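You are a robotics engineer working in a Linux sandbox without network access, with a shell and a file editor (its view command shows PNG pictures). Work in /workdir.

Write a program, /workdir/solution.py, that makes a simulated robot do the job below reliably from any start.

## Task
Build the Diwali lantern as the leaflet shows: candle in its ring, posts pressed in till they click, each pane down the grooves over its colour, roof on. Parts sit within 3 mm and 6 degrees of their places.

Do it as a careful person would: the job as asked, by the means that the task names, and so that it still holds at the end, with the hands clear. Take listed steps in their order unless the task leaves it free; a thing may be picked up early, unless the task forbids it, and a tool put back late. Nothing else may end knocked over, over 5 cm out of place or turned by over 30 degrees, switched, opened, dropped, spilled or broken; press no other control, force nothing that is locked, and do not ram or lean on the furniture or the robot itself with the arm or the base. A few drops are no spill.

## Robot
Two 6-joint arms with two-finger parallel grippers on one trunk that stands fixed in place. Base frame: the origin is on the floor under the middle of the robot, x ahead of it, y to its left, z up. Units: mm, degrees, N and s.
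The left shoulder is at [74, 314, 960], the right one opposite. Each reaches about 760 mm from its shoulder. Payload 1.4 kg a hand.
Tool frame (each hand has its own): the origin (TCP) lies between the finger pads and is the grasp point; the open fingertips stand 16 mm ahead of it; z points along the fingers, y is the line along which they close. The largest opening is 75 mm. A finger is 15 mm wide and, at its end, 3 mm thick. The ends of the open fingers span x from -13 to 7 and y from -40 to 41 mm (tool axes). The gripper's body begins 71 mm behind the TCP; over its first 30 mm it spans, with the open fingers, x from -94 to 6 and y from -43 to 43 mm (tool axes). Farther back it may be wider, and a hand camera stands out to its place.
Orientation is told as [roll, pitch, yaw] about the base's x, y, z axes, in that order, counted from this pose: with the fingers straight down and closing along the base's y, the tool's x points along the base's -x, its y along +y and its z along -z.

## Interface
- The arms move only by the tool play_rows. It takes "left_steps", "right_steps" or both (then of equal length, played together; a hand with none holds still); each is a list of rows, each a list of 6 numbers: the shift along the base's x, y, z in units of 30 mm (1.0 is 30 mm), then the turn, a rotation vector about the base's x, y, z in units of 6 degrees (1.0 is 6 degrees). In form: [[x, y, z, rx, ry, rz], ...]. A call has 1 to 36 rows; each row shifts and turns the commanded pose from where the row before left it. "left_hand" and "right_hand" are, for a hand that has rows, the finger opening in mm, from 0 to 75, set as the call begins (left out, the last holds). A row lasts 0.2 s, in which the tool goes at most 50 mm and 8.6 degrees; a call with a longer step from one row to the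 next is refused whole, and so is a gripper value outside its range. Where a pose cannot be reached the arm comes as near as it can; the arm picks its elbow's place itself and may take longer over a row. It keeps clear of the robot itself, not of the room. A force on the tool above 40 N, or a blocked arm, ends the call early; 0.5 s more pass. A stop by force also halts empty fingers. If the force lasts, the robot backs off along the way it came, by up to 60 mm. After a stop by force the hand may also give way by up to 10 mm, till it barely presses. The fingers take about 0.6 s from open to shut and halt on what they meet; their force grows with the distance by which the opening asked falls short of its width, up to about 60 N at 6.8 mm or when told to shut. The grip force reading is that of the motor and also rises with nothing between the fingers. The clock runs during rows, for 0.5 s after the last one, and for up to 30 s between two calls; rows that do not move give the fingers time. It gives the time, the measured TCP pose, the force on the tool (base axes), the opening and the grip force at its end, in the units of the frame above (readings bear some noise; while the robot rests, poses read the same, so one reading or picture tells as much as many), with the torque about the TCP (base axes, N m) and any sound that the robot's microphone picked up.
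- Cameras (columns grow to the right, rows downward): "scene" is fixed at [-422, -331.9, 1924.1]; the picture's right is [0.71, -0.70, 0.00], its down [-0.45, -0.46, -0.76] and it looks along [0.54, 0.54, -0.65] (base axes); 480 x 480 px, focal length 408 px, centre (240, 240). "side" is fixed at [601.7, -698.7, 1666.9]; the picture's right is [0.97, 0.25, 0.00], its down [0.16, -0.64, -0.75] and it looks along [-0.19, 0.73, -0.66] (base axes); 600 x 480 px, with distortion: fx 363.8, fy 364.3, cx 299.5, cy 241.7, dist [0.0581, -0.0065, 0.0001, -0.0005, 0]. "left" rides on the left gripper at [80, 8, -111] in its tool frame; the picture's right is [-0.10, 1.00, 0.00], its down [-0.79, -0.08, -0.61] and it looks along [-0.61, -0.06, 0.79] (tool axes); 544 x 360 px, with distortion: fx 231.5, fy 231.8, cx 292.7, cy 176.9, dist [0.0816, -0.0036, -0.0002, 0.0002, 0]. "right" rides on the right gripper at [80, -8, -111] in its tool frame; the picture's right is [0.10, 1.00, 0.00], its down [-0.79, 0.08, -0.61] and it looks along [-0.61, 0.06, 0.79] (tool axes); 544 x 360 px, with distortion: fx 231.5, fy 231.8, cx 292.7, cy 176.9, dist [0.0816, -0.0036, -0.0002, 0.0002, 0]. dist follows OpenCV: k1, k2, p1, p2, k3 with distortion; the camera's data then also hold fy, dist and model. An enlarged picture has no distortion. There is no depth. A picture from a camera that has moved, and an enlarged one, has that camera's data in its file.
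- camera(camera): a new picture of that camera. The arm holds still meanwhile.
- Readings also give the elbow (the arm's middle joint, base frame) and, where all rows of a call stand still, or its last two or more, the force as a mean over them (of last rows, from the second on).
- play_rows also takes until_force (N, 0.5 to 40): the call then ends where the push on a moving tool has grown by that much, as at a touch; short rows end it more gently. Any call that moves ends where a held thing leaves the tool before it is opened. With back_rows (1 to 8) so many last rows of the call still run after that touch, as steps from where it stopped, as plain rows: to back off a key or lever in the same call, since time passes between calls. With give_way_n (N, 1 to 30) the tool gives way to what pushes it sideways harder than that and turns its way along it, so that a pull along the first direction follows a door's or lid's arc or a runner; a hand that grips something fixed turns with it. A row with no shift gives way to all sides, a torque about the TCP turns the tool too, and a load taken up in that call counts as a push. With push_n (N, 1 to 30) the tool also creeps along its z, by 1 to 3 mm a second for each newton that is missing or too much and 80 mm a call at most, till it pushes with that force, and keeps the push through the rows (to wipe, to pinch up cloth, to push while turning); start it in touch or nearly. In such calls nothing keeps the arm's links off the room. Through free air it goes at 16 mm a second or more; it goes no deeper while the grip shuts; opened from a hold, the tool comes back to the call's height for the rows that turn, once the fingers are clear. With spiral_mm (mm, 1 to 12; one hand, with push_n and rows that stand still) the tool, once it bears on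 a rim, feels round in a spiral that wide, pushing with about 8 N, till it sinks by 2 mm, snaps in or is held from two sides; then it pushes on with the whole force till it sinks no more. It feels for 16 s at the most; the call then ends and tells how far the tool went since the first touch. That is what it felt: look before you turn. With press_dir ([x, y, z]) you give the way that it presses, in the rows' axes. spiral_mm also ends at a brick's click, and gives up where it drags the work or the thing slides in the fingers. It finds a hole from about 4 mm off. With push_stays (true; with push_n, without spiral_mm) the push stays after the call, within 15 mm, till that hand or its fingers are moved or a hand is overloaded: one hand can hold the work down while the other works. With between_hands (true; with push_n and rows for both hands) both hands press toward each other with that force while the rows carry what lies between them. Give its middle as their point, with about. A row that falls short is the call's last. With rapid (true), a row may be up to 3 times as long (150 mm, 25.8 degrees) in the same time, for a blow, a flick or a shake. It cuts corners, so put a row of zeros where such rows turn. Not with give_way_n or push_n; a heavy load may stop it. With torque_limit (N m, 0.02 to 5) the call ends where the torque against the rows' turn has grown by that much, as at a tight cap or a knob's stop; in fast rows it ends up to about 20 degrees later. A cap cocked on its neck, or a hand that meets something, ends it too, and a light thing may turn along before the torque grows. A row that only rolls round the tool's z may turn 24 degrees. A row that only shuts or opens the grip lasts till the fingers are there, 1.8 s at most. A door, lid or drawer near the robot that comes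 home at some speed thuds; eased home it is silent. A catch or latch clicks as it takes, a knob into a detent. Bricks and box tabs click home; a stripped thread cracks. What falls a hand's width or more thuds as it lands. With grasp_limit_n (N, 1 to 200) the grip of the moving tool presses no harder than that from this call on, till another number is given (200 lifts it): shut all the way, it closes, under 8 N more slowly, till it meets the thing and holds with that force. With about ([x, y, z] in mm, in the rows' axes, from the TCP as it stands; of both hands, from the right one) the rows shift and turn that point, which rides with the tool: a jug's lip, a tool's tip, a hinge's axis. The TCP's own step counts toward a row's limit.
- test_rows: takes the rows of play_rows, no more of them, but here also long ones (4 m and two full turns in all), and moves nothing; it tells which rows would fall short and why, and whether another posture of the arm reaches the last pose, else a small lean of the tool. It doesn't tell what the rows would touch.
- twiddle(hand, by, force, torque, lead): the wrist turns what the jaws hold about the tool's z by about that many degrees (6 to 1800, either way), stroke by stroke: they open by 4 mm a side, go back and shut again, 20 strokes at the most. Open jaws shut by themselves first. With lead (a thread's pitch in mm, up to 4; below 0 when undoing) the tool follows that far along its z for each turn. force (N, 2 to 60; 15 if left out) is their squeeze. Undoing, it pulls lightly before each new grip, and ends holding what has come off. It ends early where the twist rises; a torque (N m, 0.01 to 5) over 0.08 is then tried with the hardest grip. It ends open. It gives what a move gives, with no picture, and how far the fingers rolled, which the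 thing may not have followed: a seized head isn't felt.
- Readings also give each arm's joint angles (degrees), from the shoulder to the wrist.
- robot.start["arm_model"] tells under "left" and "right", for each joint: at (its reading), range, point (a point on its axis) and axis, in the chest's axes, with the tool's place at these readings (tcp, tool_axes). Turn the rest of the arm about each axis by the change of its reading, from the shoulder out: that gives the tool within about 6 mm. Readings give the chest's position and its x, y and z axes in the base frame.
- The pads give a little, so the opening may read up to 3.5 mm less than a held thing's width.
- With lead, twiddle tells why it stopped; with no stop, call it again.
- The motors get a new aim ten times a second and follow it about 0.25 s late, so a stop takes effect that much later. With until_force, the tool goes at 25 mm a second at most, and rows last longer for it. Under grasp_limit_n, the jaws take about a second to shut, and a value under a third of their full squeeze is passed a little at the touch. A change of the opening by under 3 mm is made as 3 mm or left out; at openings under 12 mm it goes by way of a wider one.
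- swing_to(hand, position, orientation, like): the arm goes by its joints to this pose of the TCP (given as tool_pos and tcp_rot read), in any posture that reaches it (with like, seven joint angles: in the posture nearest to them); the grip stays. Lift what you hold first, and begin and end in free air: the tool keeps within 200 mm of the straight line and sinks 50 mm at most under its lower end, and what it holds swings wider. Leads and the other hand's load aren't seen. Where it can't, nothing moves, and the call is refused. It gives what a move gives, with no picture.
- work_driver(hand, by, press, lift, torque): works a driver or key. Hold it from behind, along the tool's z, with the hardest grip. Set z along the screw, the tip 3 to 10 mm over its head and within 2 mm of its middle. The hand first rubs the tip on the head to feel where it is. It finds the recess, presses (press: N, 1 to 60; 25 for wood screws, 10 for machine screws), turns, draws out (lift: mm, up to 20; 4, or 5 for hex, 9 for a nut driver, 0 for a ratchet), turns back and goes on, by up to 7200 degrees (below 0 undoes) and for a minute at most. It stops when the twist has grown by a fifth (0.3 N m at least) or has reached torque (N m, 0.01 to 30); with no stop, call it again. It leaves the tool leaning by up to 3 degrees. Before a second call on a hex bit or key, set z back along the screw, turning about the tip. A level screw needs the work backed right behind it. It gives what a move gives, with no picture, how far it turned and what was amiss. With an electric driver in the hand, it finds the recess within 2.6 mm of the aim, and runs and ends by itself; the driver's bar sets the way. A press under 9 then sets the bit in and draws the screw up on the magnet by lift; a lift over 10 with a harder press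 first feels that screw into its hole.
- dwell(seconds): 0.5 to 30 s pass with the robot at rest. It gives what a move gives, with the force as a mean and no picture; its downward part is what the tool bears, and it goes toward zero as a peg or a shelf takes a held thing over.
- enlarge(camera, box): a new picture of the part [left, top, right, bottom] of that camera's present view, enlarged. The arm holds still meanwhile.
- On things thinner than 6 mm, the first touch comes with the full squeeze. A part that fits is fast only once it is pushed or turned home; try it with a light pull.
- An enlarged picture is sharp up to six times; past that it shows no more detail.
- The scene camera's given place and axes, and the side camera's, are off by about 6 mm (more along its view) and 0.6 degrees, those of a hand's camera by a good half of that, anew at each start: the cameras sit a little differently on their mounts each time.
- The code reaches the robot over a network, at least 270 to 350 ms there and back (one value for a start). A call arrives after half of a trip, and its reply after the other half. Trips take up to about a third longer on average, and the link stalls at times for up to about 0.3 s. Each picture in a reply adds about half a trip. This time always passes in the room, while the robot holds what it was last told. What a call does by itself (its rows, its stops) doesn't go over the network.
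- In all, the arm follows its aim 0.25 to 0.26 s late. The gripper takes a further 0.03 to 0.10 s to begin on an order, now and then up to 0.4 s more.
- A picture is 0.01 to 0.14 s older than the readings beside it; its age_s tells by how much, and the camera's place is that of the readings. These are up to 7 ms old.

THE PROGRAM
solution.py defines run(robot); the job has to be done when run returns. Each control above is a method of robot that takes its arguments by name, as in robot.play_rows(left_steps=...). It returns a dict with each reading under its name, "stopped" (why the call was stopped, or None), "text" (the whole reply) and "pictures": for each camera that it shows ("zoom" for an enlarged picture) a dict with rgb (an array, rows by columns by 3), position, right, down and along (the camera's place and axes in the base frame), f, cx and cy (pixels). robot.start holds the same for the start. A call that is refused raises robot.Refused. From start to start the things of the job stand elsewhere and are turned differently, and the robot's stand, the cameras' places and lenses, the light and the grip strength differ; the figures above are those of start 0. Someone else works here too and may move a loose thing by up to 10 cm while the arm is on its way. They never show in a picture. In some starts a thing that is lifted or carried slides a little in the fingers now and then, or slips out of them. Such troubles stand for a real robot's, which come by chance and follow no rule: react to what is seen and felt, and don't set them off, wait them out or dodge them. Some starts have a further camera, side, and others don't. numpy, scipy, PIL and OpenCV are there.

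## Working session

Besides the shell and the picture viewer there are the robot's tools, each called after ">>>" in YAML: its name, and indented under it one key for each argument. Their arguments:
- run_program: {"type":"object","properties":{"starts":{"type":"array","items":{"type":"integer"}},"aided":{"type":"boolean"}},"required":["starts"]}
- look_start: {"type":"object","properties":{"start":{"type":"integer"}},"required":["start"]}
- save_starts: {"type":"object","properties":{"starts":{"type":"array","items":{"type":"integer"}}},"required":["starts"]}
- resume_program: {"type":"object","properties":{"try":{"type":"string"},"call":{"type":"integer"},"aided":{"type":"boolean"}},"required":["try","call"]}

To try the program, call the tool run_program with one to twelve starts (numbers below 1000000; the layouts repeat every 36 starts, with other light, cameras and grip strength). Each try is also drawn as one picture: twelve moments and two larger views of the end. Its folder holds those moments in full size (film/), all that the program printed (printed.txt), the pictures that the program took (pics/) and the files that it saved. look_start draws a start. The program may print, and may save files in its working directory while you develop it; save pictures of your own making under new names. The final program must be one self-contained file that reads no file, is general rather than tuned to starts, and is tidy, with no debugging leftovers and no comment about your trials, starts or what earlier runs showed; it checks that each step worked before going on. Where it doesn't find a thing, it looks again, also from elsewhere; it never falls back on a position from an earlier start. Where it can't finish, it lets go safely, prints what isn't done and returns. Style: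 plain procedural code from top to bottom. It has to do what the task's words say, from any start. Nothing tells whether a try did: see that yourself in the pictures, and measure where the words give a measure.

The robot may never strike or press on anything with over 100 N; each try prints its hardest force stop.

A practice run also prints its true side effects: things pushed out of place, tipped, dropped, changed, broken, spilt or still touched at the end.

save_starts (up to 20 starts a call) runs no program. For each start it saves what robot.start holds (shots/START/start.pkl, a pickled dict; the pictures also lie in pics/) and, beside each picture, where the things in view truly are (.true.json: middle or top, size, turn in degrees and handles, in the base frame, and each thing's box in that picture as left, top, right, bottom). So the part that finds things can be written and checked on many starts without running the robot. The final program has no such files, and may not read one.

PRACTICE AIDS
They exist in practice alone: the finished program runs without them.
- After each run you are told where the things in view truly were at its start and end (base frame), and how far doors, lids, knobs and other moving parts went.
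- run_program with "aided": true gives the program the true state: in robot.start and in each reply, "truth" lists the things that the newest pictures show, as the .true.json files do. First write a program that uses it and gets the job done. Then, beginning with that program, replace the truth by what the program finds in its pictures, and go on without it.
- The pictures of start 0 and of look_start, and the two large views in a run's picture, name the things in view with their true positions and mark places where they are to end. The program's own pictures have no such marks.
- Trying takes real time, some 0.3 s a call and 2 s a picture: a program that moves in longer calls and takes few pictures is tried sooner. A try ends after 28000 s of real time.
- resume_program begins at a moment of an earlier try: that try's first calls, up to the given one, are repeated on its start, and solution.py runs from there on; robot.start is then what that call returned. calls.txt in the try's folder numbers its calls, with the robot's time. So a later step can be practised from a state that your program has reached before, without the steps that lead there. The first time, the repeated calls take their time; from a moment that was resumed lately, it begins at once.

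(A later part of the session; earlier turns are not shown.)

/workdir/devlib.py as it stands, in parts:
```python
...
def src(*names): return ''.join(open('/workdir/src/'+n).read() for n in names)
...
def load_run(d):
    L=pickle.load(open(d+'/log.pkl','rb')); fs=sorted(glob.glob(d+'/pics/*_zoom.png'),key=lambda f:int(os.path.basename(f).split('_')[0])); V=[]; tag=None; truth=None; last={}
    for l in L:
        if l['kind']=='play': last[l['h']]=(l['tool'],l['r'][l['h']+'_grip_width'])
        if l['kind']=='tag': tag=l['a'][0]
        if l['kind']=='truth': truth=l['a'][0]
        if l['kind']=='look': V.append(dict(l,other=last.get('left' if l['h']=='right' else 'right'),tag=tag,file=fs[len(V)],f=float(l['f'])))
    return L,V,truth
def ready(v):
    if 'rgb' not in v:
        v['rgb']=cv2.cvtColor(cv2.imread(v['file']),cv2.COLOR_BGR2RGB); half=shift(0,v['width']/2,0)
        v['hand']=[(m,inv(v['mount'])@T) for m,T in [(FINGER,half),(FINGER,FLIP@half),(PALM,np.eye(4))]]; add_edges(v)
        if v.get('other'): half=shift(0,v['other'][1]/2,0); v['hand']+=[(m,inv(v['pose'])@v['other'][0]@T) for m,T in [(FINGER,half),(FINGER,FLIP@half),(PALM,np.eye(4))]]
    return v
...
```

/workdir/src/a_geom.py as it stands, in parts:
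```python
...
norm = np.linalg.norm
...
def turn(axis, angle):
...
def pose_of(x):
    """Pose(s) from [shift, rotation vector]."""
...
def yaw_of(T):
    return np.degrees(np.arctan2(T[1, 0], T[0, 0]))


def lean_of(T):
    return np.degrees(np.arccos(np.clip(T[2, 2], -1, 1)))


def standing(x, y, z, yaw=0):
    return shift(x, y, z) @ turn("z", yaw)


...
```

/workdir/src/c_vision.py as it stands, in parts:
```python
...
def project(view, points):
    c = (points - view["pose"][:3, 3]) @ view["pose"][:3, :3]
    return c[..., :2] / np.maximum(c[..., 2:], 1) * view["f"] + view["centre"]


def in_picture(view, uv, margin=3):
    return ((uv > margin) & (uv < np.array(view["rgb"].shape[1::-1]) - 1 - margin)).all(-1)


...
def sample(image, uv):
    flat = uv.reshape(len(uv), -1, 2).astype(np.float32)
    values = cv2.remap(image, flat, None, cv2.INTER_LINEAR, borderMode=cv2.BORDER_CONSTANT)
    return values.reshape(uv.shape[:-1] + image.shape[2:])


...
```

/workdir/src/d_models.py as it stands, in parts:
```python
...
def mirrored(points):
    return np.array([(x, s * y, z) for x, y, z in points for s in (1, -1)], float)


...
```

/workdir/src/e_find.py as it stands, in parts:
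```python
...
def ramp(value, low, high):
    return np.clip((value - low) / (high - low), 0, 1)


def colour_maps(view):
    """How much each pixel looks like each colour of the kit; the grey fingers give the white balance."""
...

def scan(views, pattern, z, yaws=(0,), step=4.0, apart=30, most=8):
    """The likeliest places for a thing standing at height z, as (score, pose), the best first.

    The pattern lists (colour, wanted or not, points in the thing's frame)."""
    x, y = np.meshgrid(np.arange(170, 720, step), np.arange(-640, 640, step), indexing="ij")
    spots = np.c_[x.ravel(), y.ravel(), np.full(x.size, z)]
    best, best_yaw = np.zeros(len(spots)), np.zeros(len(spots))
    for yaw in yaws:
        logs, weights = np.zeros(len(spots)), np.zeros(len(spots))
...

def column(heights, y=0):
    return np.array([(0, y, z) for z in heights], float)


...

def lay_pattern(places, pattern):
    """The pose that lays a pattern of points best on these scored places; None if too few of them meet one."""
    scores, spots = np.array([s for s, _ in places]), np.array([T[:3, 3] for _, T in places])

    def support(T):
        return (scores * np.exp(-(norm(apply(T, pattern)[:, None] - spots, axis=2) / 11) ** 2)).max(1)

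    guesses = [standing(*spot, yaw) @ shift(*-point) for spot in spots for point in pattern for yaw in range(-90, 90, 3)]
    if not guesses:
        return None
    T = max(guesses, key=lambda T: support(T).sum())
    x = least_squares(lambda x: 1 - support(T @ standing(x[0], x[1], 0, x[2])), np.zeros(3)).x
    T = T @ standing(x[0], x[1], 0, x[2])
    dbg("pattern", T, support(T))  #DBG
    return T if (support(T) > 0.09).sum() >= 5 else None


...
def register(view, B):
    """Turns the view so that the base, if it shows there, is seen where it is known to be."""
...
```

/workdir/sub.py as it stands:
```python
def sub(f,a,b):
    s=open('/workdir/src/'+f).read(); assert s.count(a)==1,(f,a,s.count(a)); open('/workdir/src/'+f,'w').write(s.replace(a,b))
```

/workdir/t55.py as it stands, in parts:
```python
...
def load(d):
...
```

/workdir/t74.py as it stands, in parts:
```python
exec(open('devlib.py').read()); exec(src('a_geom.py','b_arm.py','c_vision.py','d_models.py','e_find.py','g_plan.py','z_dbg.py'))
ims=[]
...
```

View /workdir/v/a.png

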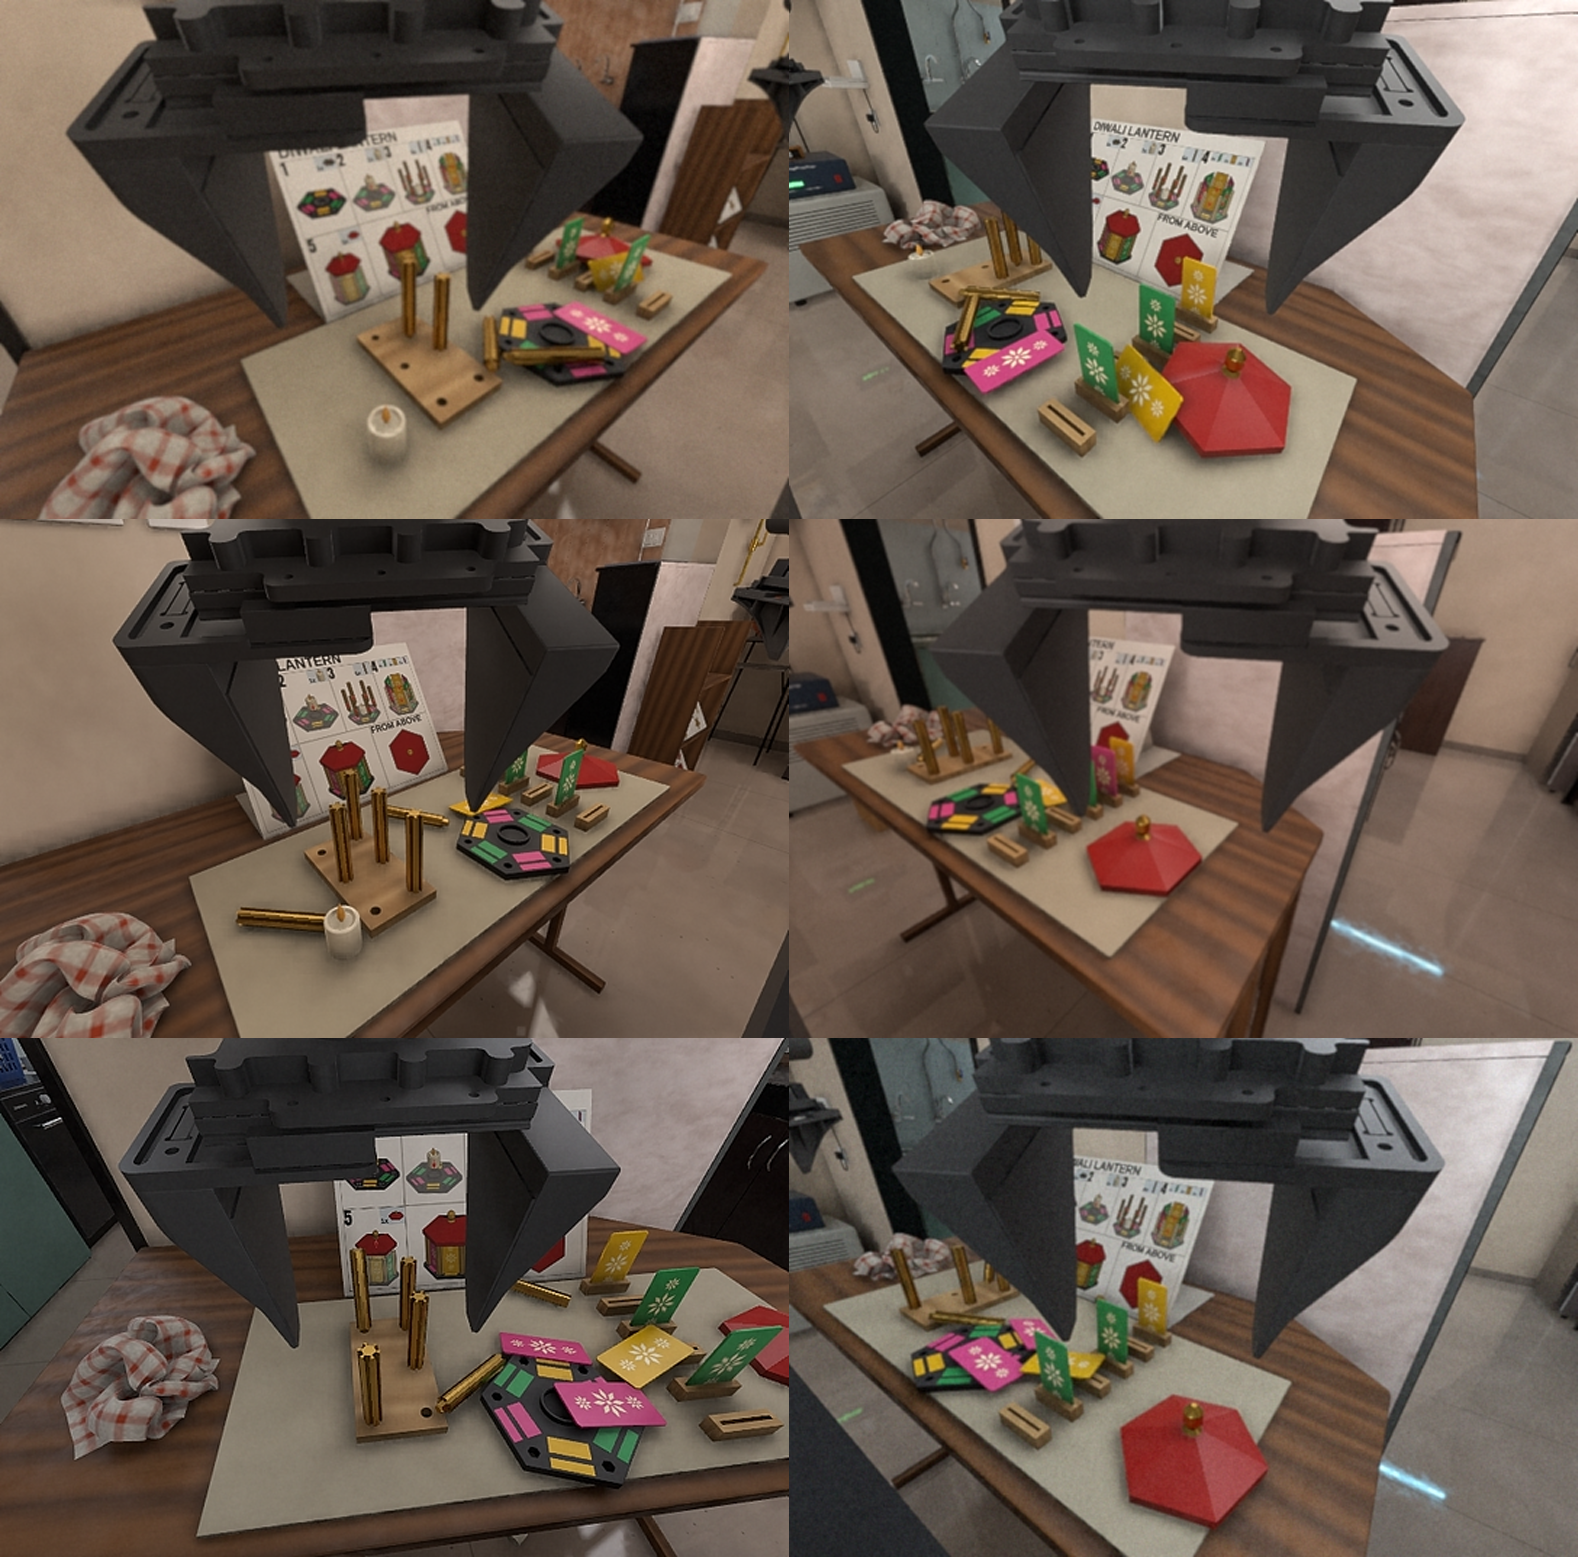

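```bash
cd /workdir; python - <<'E'
from sub import sub
s=open('src/e_find.py').read()
a=s.index('def scan('); b=s.index('def column(')
s=s[:a]+'''def match(views, pattern, poses):
    """How well a thing at each of these poses accounts for the colours in the views, from 0 to 1.

    The pattern lists (colour, wanted or not, points in the thing's frame)."""
    roots, weights = np.zeros(len(poses)), np.zeros(len(poses))
    middles = poses[:, :3] @ np.r_[pattern[0][2].mean(0), 1]
    for view in views:
        maps = colour_maps(view)
        score, weight = np.ones(len(poses)), in_picture(view, project(view, middles)).astype(float)
        for colour, wanted, points in pattern:
            live = np.flatnonzero((score > 0.05) & (weight > 0))
            for some in np.array_split(live, len(live) // 20000 + 1) if len(live) else ():
                uv = project(view, points @ poses[some, :3, :3].transpose(0, 2, 1) + poses[some, None, :3, 3])
                free = sample(maps["open"], uv).mean(1)
                share = sample(maps[colour], uv).mean(1) / (free + 1e-6)
                score[some] *= share if wanted else 1 - 0.7 * share
                weight[some] = np.minimum(weight[some], ramp(free, 0.55, 0.9))
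        roots, weights = roots + weight * np.sqrt(score), weights + weight
    return (roots / np.maximum(weights, 1)) ** 2


def scan(views, pattern, z, yaws=(0,), step=4.0, apart=30, most=8):
    """The likeliest places for a thing at height z, as (score, pose), the best first."""
    x, y = np.meshgrid(np.arange(170, 720, step), np.arange(-640, 640, step), indexing="ij")
    spots = np.c_[x.ravel(), y.ravel(), np.full(x.size, z)]
    poses = pose_of(np.c_[spots, 0 * spots])
    scores = np.array([match(views, pattern, poses @ turn("z", yaw)) for yaw in yaws])
    best, found = cv2.GaussianBlur(scores.max(0).reshape(x.shape), (0, 0), 0.7).ravel(), []
    while len(found) < most and best.max() > 0.1:
        k = best.argmax()
        found.append((best[k], standing(*spots[k], yaws[scores[:, k].argmax()])))
        best[norm(spots - spots[k], axis=1) < apart] = 0
    return found


def settle(views, pattern, T, spread):
    """The best match for the pattern round pose T, along and about its axes, as (score, pose)."""
    for k, steps in enumerate(np.random.default_rng(0).normal(size=(12, 500, 6)) * spread):
        steps *= 0.82 ** k
        T = T @ pose_of(steps[np.argsort(match(views, pattern, T @ pose_of(steps)))[-12:]].mean(0))
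    return match(views, pattern, T[None])[0], T


'''+s[b:]
open('src/e_find.py','w').write(s)
sub('e_find.py','''def lay_pattern(''','''def lying_looks(colour, length, width):
    """The pattern of an oblong that lies along x."""
    def sides(*reaches):
        return mirrored([(x, width / 2 + reach, 0) for x in np.linspace(-0.4, 0.4, 6) * length for reach in reaches])

    def ends(*reaches):
        return mirrored([(x * (length / 2 + reach), width / 5, 0) for x in (-1, 1) for reach in reaches])

    return [(colour, True, sides(-3, -7)), (colour, True, ends(-3, -7)), (colour, False, sides(3, 8)), (colour, False, ends(4, 9))]


def lay_pattern(''')
E
cat > t75.py <<'E'
exec(open('devlib.py').read()); exec(src('a_geom.py','b_arm.py','c_vision.py','d_models.py','e_find.py','g_plan.py','z_dbg.py'))
import time
np.set_printoptions(precision=0,suppress=True,linewidth=220)
TR={14:dict(gold=[(433,91,771),(365,56,777)],yellow=[(423,-224,777)],pink=[(369,-60,768)]),22:dict(gold=[(506,346,763),(584,88,763)],yellow=[(539,-31,763)]),
32:dict(gold=[(381,89,771),(554,-62,763)],pink=[(333,-54,773),(430,-26,763)],yellow=[(393,-141,773)])}
for s in TR:
    L,V,_=load_run('runs/030_start%d'%s); A=[ready(v) for v in V if v['tag']=='again']; arms,parts=pickle.load(open('runs/030_start%d/state.pkl'%s,'rb')); B=parts[0]['pose']; board=B[2,3]-14
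    for v in A: v['white']=arms[v['h']]['white']; register(v,B)
    for c,tr in TR[s].items():
        t0=time.time(); pat=lying_looks(c,122,21) if c=='gold' else lying_looks(c,107,56); views=A[:6] if c=='gold' else A[6:]
        C=[p for z in (8,22) for p in scan(views,pat,board+z,range(0,180,15),6.0,40,4)]; t1=time.time()
        C=sorted([settle(views,pat,T,[8,8,8,0 if c=='gold' else 15,12,8])+(sc,) for sc,T in C],key=lambda p:-p[0])
        print(s,c,tr,'%.1f %.1f'%(t1-t0,time.time()-t1))
        for sc,T,s0 in C[:6]: print('    %.2f %.2f'%(sc,s0),T[:3,3],'yaw %.0f lean %.0f'%(yaw_of(T),lean_of(T)),'*' if min(norm(T[:3,3]-t) for t in tr)<25 else '')
E
python t75.py
```

```text
14 gold [(433, 91, 771), (365, 56, 777)] 2.0 0.3
    0.45 0.29 [ 705. -421.  770.] yaw 101 lean 8 
    0.41 0.29 [ 715. -465.  762.] yaw 111 lean 1 
    0.39 0.29 [ 446. -253.  780.] yaw 88 lean 3 
    0.39 0.28 [ 459. -289.  759.] yaw 87 lean 2 
    0.37 0.27 [ 698. -380.  754.] yaw 120 lean 2 
    0.37 0.26 [ 678. -341.  772.] yaw 121 lean 5 
14 yellow [(423, -224, 777)] 2.2 0.4
    0.46 0.27 [426.  69. 766.] yaw 139 lean 11 
    0.46 0.28 [427.  71. 765.] yaw 140 lean 11 
    0.45 0.24 [ 424. -231.  777.] yaw 71 lean 51 *
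    0.41 0.22 [ 425. -232.  773.] yaw 71 lean 49 *
    0.40 0.25 [569. 282. 797.] yaw 72 lean 15 
    0.39 0.24 [552. 227. 774.] yaw 75 lean 14 
14 pink [(369, -60, 768)] 1.9 0.6
    0.66 0.41 [370. -65. 770.] yaw -5 lean 7 *
    0.64 0.41 [372. -61. 766.] yaw -6 lean 9 *
    0.35 0.21 [423. -44. 758.] yaw 59 lean 33 
    0.35 0.18 [423. -45. 758.] yaw 59 lean 33 
    0.30 0.16 [341. -18. 751.] yaw 97 lean 16 
    0.29 0.12 [340. -25. 756.] yaw 95 lean 18 
22 gold [(506, 346, 763), (584, 88, 763)] 2.2 0.4
    0.60 0.23 [526. -31. 764.] yaw 92 lean 8 
    0.43 0.22 [ 690. -189.  789.] yaw 118 lean 24 
    0.43 0.22 [ 696. -197.  777.] yaw 120 lean 17 
    0.42 0.25 [593.  92. 758.] yaw 25 lean 4 *
    0.34 0.22 [ 714. -232.  786.] yaw 118 lean 7 
    0.34 0.20 [562. 230. 790.] yaw 139 lean 21 
22 yellow [(539, -31, 763)] 2.1 0.5
    0.63 0.33 [541. -27. 764.] yaw 85 lean 7 *
    0.63 0.30 [538. -29. 767.] yaw 83 lean 7 *
    0.35 0.21 [581. 287. 802.] yaw 156 lean 46 
    0.33 0.21 [565. 252. 792.] yaw 153 lean 7 
    0.31 0.20 [572. 266. 766.] yaw 154 lean 32 
    0.31 0.17 [509. 271. 771.] yaw 139 lean 13 
32 gold [(381, 89, 771), (554, -62, 763)] 1.8 0.2
    0.67 0.21 [ 614. -268.  774.] yaw 132 lean 22 
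    0.67 0.28 [ 611. -265.  776.] yaw 132 lean 22 
    0.66 0.28 [ 592. -246.  789.] yaw 132 lean 19 
    0.50 0.25 [ 660. -316.  764.] yaw 132 lean 1 
    0.49 0.33 [ 645. -301.  774.] yaw 132 lean 0 
    0.32 0.22 [ 644. -275.  767.] yaw 162 lean 3 
32 pink [(333, -54, 773), (430, -26, 763)] 1.9 0.4
    0.61 0.31 [333. -44. 761.] yaw 85 lean 13 *
    0.59 0.31 [331. -47. 763.] yaw 89 lean 13 *
    0.58 0.30 [430. -23. 760.] yaw 72 lean 13 *
    0.51 0.32 [336.  26. 757.] yaw 91 lean 2 
    0.47 0.24 [330.  12. 768.] yaw 92 lean 4 
    0.40 0.22 [391. -45. 765.] yaw 159 lean 17 
32 yellow [(393, -141, 773)] 2.0 0.4
    0.39 0.24 [ 398. -132.  762.] yaw 115 lean 4 *
    0.39 0.22 [ 398. -132.  762.] yaw 115 lean 3 *
    0.36 0.15 [634.  79. 774.] yaw 40 lean 51 
    0.30 0.15 [463. 185. 775.] yaw 10 lean 52 
    0.30 0.16 [460. 195. 782.] yaw -3 lean 40 
    0.28 0.18 [390. 152. 764.] yaw 54 lean 19 
```

```bash
cd /workdir; ls; wc -l src/*; cat mk.sh; cat src/a_geom.py src/b_arm.py
```

```text
basefit.py
dev.py
devlib.py
good_028.py
kin.py
lay.py
lib0.py
lib1.py
lib2.py
mk.sh
mont.py
p1.py
p2.py
p3.py
p4.py
p5.py
pics
probe_hand.py
probe_pics.py
probe_zoom.py
px.py
runs
shots
show.py
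solution.py
src
src_old1
start0
sub.py
t1.py
t10.py
t11.py
t12.py
t13.py
t14.py
t15.py
t16.py
t17.py
t18.py
t19.py
t2.py
t20.py
t21.py
t22.py
t23.py
t24.py
t25.py
t26.py
t27.py
t28.py
t29.py
t3.py
t30.py
t31.py
t32.py
t33.py
t34.py
t4.py
t40.py
t41.py
t42.py
t43.py
t44.py
t45.py
t46.py
t47.py
t48.py
t49.py
t5.py
t50.py
t51.py
t52.py
t53.py
t54.py
t55.py
t56.py
t57.py
t58.py
t6.py
t60.py
t61.py
t62.py
t63.py
t64.py
t65.py
t66.py
t67.py
t68.py
t69.py
t7.py
t70.py
t71.py
t72.py
t73.py
t74.py
t75.py
t8.py
t9.py
v
   76 src/a_geom.py
  169 src/b_arm.py
  195 src/c_vision.py
   98 src/d_models.py
  194 src/e_find.py
   44 src/f_calib.py
  145 src/g_plan.py
  318 src/h_handle.py
  167 src/i_survey.py
  102 src/j_job.py
   16 src/z_dbg.py
 1524 total
#!/bin/bash
cd /workdir; cat src/[a-j]_*.py $1 src/z_dbg.py > solution.py; python -c "import solution" && wc -l solution.py
"""Builds the Diwali lantern: candle, six posts, six panes, roof.

Lengths are in mm and angles in degrees. A pose is a 4 x 4 matrix. Parts are measured by
fitting their edges to the hand cameras' pictures, always beside the place they go to.
"""
import functools
import itertools

import cv2
import numpy as np
from scipy.optimize import least_squares
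from scipy.spatial import ConvexHull
from scipy.spatial.transform import Rotation
from scipy.special import ndtr

inv = np.linalg.inv
norm = np.linalg.norm


# ---------------------------------------------------------------- poses

def shift(x, y, z):
    T = np.eye(4)
    T[:3, 3] = x, y, z
    return T


def turn(axis, angle):
    i, j = {"x": (1, 2), "y": (2, 0), "z": (0, 1)}[axis]
    T = np.eye(4)
    T[i, i] = T[j, j] = np.cos(np.radians(angle))
    T[j, i] = np.sin(np.radians(angle))
    T[i, j] = -T[j, i]
    return T


def pose_of(x):
    """Pose(s) from [shift, rotation vector]."""
    x = np.asarray(x, float)
    T = np.zeros(x.shape[:-1] + (4, 4))
    T[..., :3, :3] = Rotation.from_rotvec(x[..., 3:], degrees=True).as_matrix()
    T[..., :3, 3] = x[..., :3]
    T[..., 3, 3] = 1
    return T


def difference(A, B):
    """The shift and the turn, in base axes, that take pose A to pose B."""
    spin = Rotation.from_matrix(B[:3, :3] @ A[:3, :3].T).as_rotvec(degrees=True)
    return np.r_[B[:3, 3] - A[:3, 3], spin]


def apply(T, points):
    return np.asarray(points, float) @ T[:3, :3].T + T[:3, 3]


def yaw_of(T):
    return np.degrees(np.arctan2(T[1, 0], T[0, 0]))


def lean_of(T):
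    return np.degrees(np.arccos(np.clip(T[2, 2], -1, 1)))


def standing(x, y, z, yaw=0):
    return shift(x, y, z) @ turn("z", yaw)


def level(T):
    return standing(*T[:3, 3], yaw_of(T))


def wrap(angle, period=360):
    return (angle + period / 2) % period - period / 2


# ---------------------------------------------------------------- arms

HANDS = {"left": 1, "right": -1}
OTHER = {"left": "right", "right": "left"}
DOWN = np.diag([-1.0, 1, -1, 1])
STIFFNESS = np.array([1.3, 1.3, 1.3, 0.24, 0.2, 0.2])       # N m per degree
FRICTION = np.array([0.2, 0.55, 0.35, 0.25, 0.25, 0.25])    # degrees by which a moving joint trails
RUN_UP = np.array([1.1, 1.8, 1.6, 1.4, 1.4, 1.4])           # degrees that surely take up friction and play
ARMS = {}


def forward(hand, q):
    return (shift(60, 300 * HANDS[hand], 960) @ turn("z", q[0]) @ shift(20, 0, 0) @ turn("y", q[1])
            @ shift(0, 0, 264) @ turn("y", q[2]) @ shift(245, 0, 60) @ turn("y", q[3]) @ shift(74, 0, 0)
            @ turn("z", q[4]) @ turn("x", q[5]) @ shift(166.3, 0, -44) @ turn("y", 90))


def inverse(hand, T):
    """Heading, shoulder, elbow, wrist pitch, yaw and roll; out of reach, the arm comes out stretched."""
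    wrist = apply(T, [-44, 0, -166.3]) - [60, 300 * HANDS[hand], 960]
    heading = np.degrees(np.arctan2(wrist[1], wrist[0]))
    M = turn("z", -heading) @ T @ turn("y", -90)
    pitch, yaw = np.degrees([np.arctan2(-M[2, 0], M[0, 0]), np.arcsin(np.clip(M[1, 0], -1, 1))])
    N = turn("z", -yaw) @ turn("y", -pitch) @ M
    x = np.hypot(wrist[0], wrist[1]) - 20 - 74 * np.cos(np.radians(pitch))
    z = wrist[2] + 74 * np.sin(np.radians(pitch))
    span = np.hypot(x, z)
    shoulder = np.arctan2(x, z) - np.arccos(np.clip((264 ** 2 + span ** 2 - 245 ** 2 - 60 ** 2) / (528 * span), -1, 1))
    forearm = np.degrees(np.arctan2(264 * np.cos(shoulder) - z, x - 264 * np.sin(shoulder)) + np.arctan2(60, 245))
    shoulder = np.degrees(shoulder)
    return np.array([heading, shoulder, forearm - shoulder, pitch - forearm, yaw, np.degrees(np.arctan2(N[2, 1], N[1, 1]))])


def joints_for(hand, T):
    return inverse(hand, T) - ARMS[hand]["offset"]


def margin(hand, T):
    """How many degrees the joints keep from the ends of their usable ranges at this pose."""
    q = joints_for(hand, T)
    return min((inverse(hand, T)[2] + 62) / 2, (q[2] + 62) / 2, 50 - q[2], q[1] + 40, *([84, 80, 110] - abs(q[3:])))


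def tool(hand):
    return forward(hand, ARMS[hand]["q"] + ARMS[hand]["offset"])


def pointing(heading, tilt):
    """Fingers down, turned to a heading and tilted out along it."""
    return turn("z", heading) @ turn("y", -tilt) @ DOWN


def bearing(hand, point):
    return np.degrees(np.arctan2(point[1] - 300 * HANDS[hand], point[0] - 60))


def pose_in(reply, hand):
    T = shift(*reply[hand + "_tool_pos"])
    T[:3, :3] = Rotation.from_euler("xyz", reply[hand + "_tcp_rot"], degrees=True).as_matrix()
    return T @ DOWN


def take_readings(reply):
    for hand, arm in ARMS.items():
        arm["q"] = inverse(hand, pose_in(reply, hand))
        arm["width"] = reply[hand + "_grip_width"]


def wake(robot):
    for hand, side in HANDS.items():
        mount = shift(80.5, 7.9 * side, -110.6) @ turn("z", 90 + 5.6 * side) @ turn("x", -37.74)
        ARMS[hand] = {"command": pose_in(robot.start, hand), "offset": np.zeros(6), "bias": np.zeros(6),
                      "sense": np.zeros(6), "mount": mount, "white": np.ones(3), "load": None, "heard": ""}
    take_readings(robot.start)


def play(robot, hand, commands, stride=35, **options):
    """Sends the arm through these commanded poses. Returns why it stopped short, or None."""
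    arm = ARMS[hand]
    rows, poses = [], [arm["command"]]
    for T in commands:
        start, move = poses[-1], difference(poses[-1], T)
        count = int(np.ceil(max(norm(move[:3]) / stride, norm(move[3:]) / 7, 1e-3)))
        for k in range(1, count + 1):
            rows.append((move / count / [30, 30, 30, 6, 6, 6]).tolist())
            poses.append(shift(*start[:3, 3]) @ pose_of(move * k / count) @ shift(*-start[:3, 3]) @ start)
    for k in range(0, len(rows), 36):
        reply = robot.play_rows(**{hand + "_steps": rows[k:k + 36]}, **options)
        take_readings(reply)
        stopped = reply["stopped"] or ("out of reach" if "out of reach" in reply["text"] else None)
        arm["command"] = pose_in(reply, hand) if stopped else poses[min(k + 36, len(rows))]
        arm["heard"] += "".join(line for line in reply["text"].splitlines() if line.startswith("heard"))
        dbg("play", hand, reply)  #DBG
        if stopped:
            return stopped
    return None


def glide(robot, hand, path, stride=35, push=0, steady=False, **options):
    """Follows a path of joint angles, leading each joint by its friction; push is a downward force.

    If steady, the joints start out with just the lead that they have now."""
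    arm = ARMS[hand]
    last, commands = arm["q"], []
    bias = inverse(hand, arm["command"]) - last - arm["sense"] * FRICTION if steady else arm["bias"]
    for q in path:
        arm["sense"] = np.where(abs(q - last) > 0.15, np.sign(q - last), arm["sense"])
        last = np.where(abs(q - last) > 0.15, q, last)
        lead = bias + arm["sense"] * FRICTION
        if push:
            rise = [forward(hand, q + d)[2, 3] - forward(hand, q)[2, 3] for d in 0.01 * np.eye(6)]
            lead = lead - push * np.degrees(rise) / 10 / STIFFNESS
        commands.append(forward(hand, q + lead))
    return play(robot, hand, commands, stride, **options)


def between(hand, A, B, stride):
    """Poses on the way from A to B, which runs round the arm's foot as far as their bearings differ."""
    foot = shift(60, 300 * HANDS[hand], 0)
    a, b = bearing(hand, A[:3, 3]), bearing(hand, B[:3, 3])
    whole = difference(A, B)
    count = int(np.ceil(max(norm(whole[:3]) / stride, norm(whole[3:]) / 6, 1e-3)))
    A, B = turn("z", -a) @ inv(foot) @ A, turn("z", -b) @ inv(foot) @ B
    move, at = difference(A, B), shift(*A[:3, 3])
    return [foot @ turn("z", a + (b - a) * s) @ at @ pose_of(move * s) @ inv(at) @ A for s in np.arange(1, count + 1) / count]


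def move(robot, hand, poses, stride=30, **options):
    """Moves through these poses, with a short halt at each corner."""
    path, last = [], tool(hand)
    for T in poses:
        path += path[-1:] + [joints_for(hand, P) for P in between(hand, last, T, stride)]
        last = T
    return glide(robot, hand, path, 45, **options)


def land(robot, hand, T, drop=12, free=True, **options):
    """Comes straight down on T by drop, after a run-up that moves each joint the same way every time.

    In free air, what the arm misses by teaches it how far to lead its joints."""
    arm = ARMS[hand]
    goal = joints_for(hand, T)
    fall = goal - joints_for(hand, shift(0, 0, drop) @ T)
    still = abs(fall) < np.minimum(1.0, 12 / drop)
    fall[still] = 0
    top = goal - fall * (1 + 10 / drop) - still * RUN_UP
    count = int(np.ceil(drop / 7))
    path = [top, top, (top + goal - fall) / 2] + [goal - fall * (1 - k / count) for k in range(count + 1)] + [goal]
    stopped = glide(robot, hand, path, 25, **options)
    dbg("land", hand, drop, free, difference(T, tool(hand)), arm["q"] - goal, arm["bias"].copy(), still * 1, goal, fall)  #DBG
    miss = difference(T, tool(hand))
    if free and not stopped and (miss[2] > 9 or norm(miss[:2]) > 11):
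        return "the hand met something"
    if free and not stopped:
        aside = joints_for(hand, shift(0, 0, miss[2]) @ T) - arm["q"]
        arm["bias"] += np.clip(0.45 * aside + 0.15 * (goal - arm["q"]), -0.5, 0.5)
    return stopped


def sink(robot, hand, depth, stride=5):
    """Goes on straight down from where a landing has come to rest."""
    depths = np.linspace(0, depth, int(np.ceil(depth / stride)) + 1)[1:]
    return glide(robot, hand, [joints_for(hand, shift(0, 0, -d) @ tool(hand)) for d in depths], 25, steady=True)


def set_fingers(robot, hand, opening, **options):
    play(robot, hand, [ARMS[hand]["command"]] * 5, **{hand + "_hand": opening}, **options)
```

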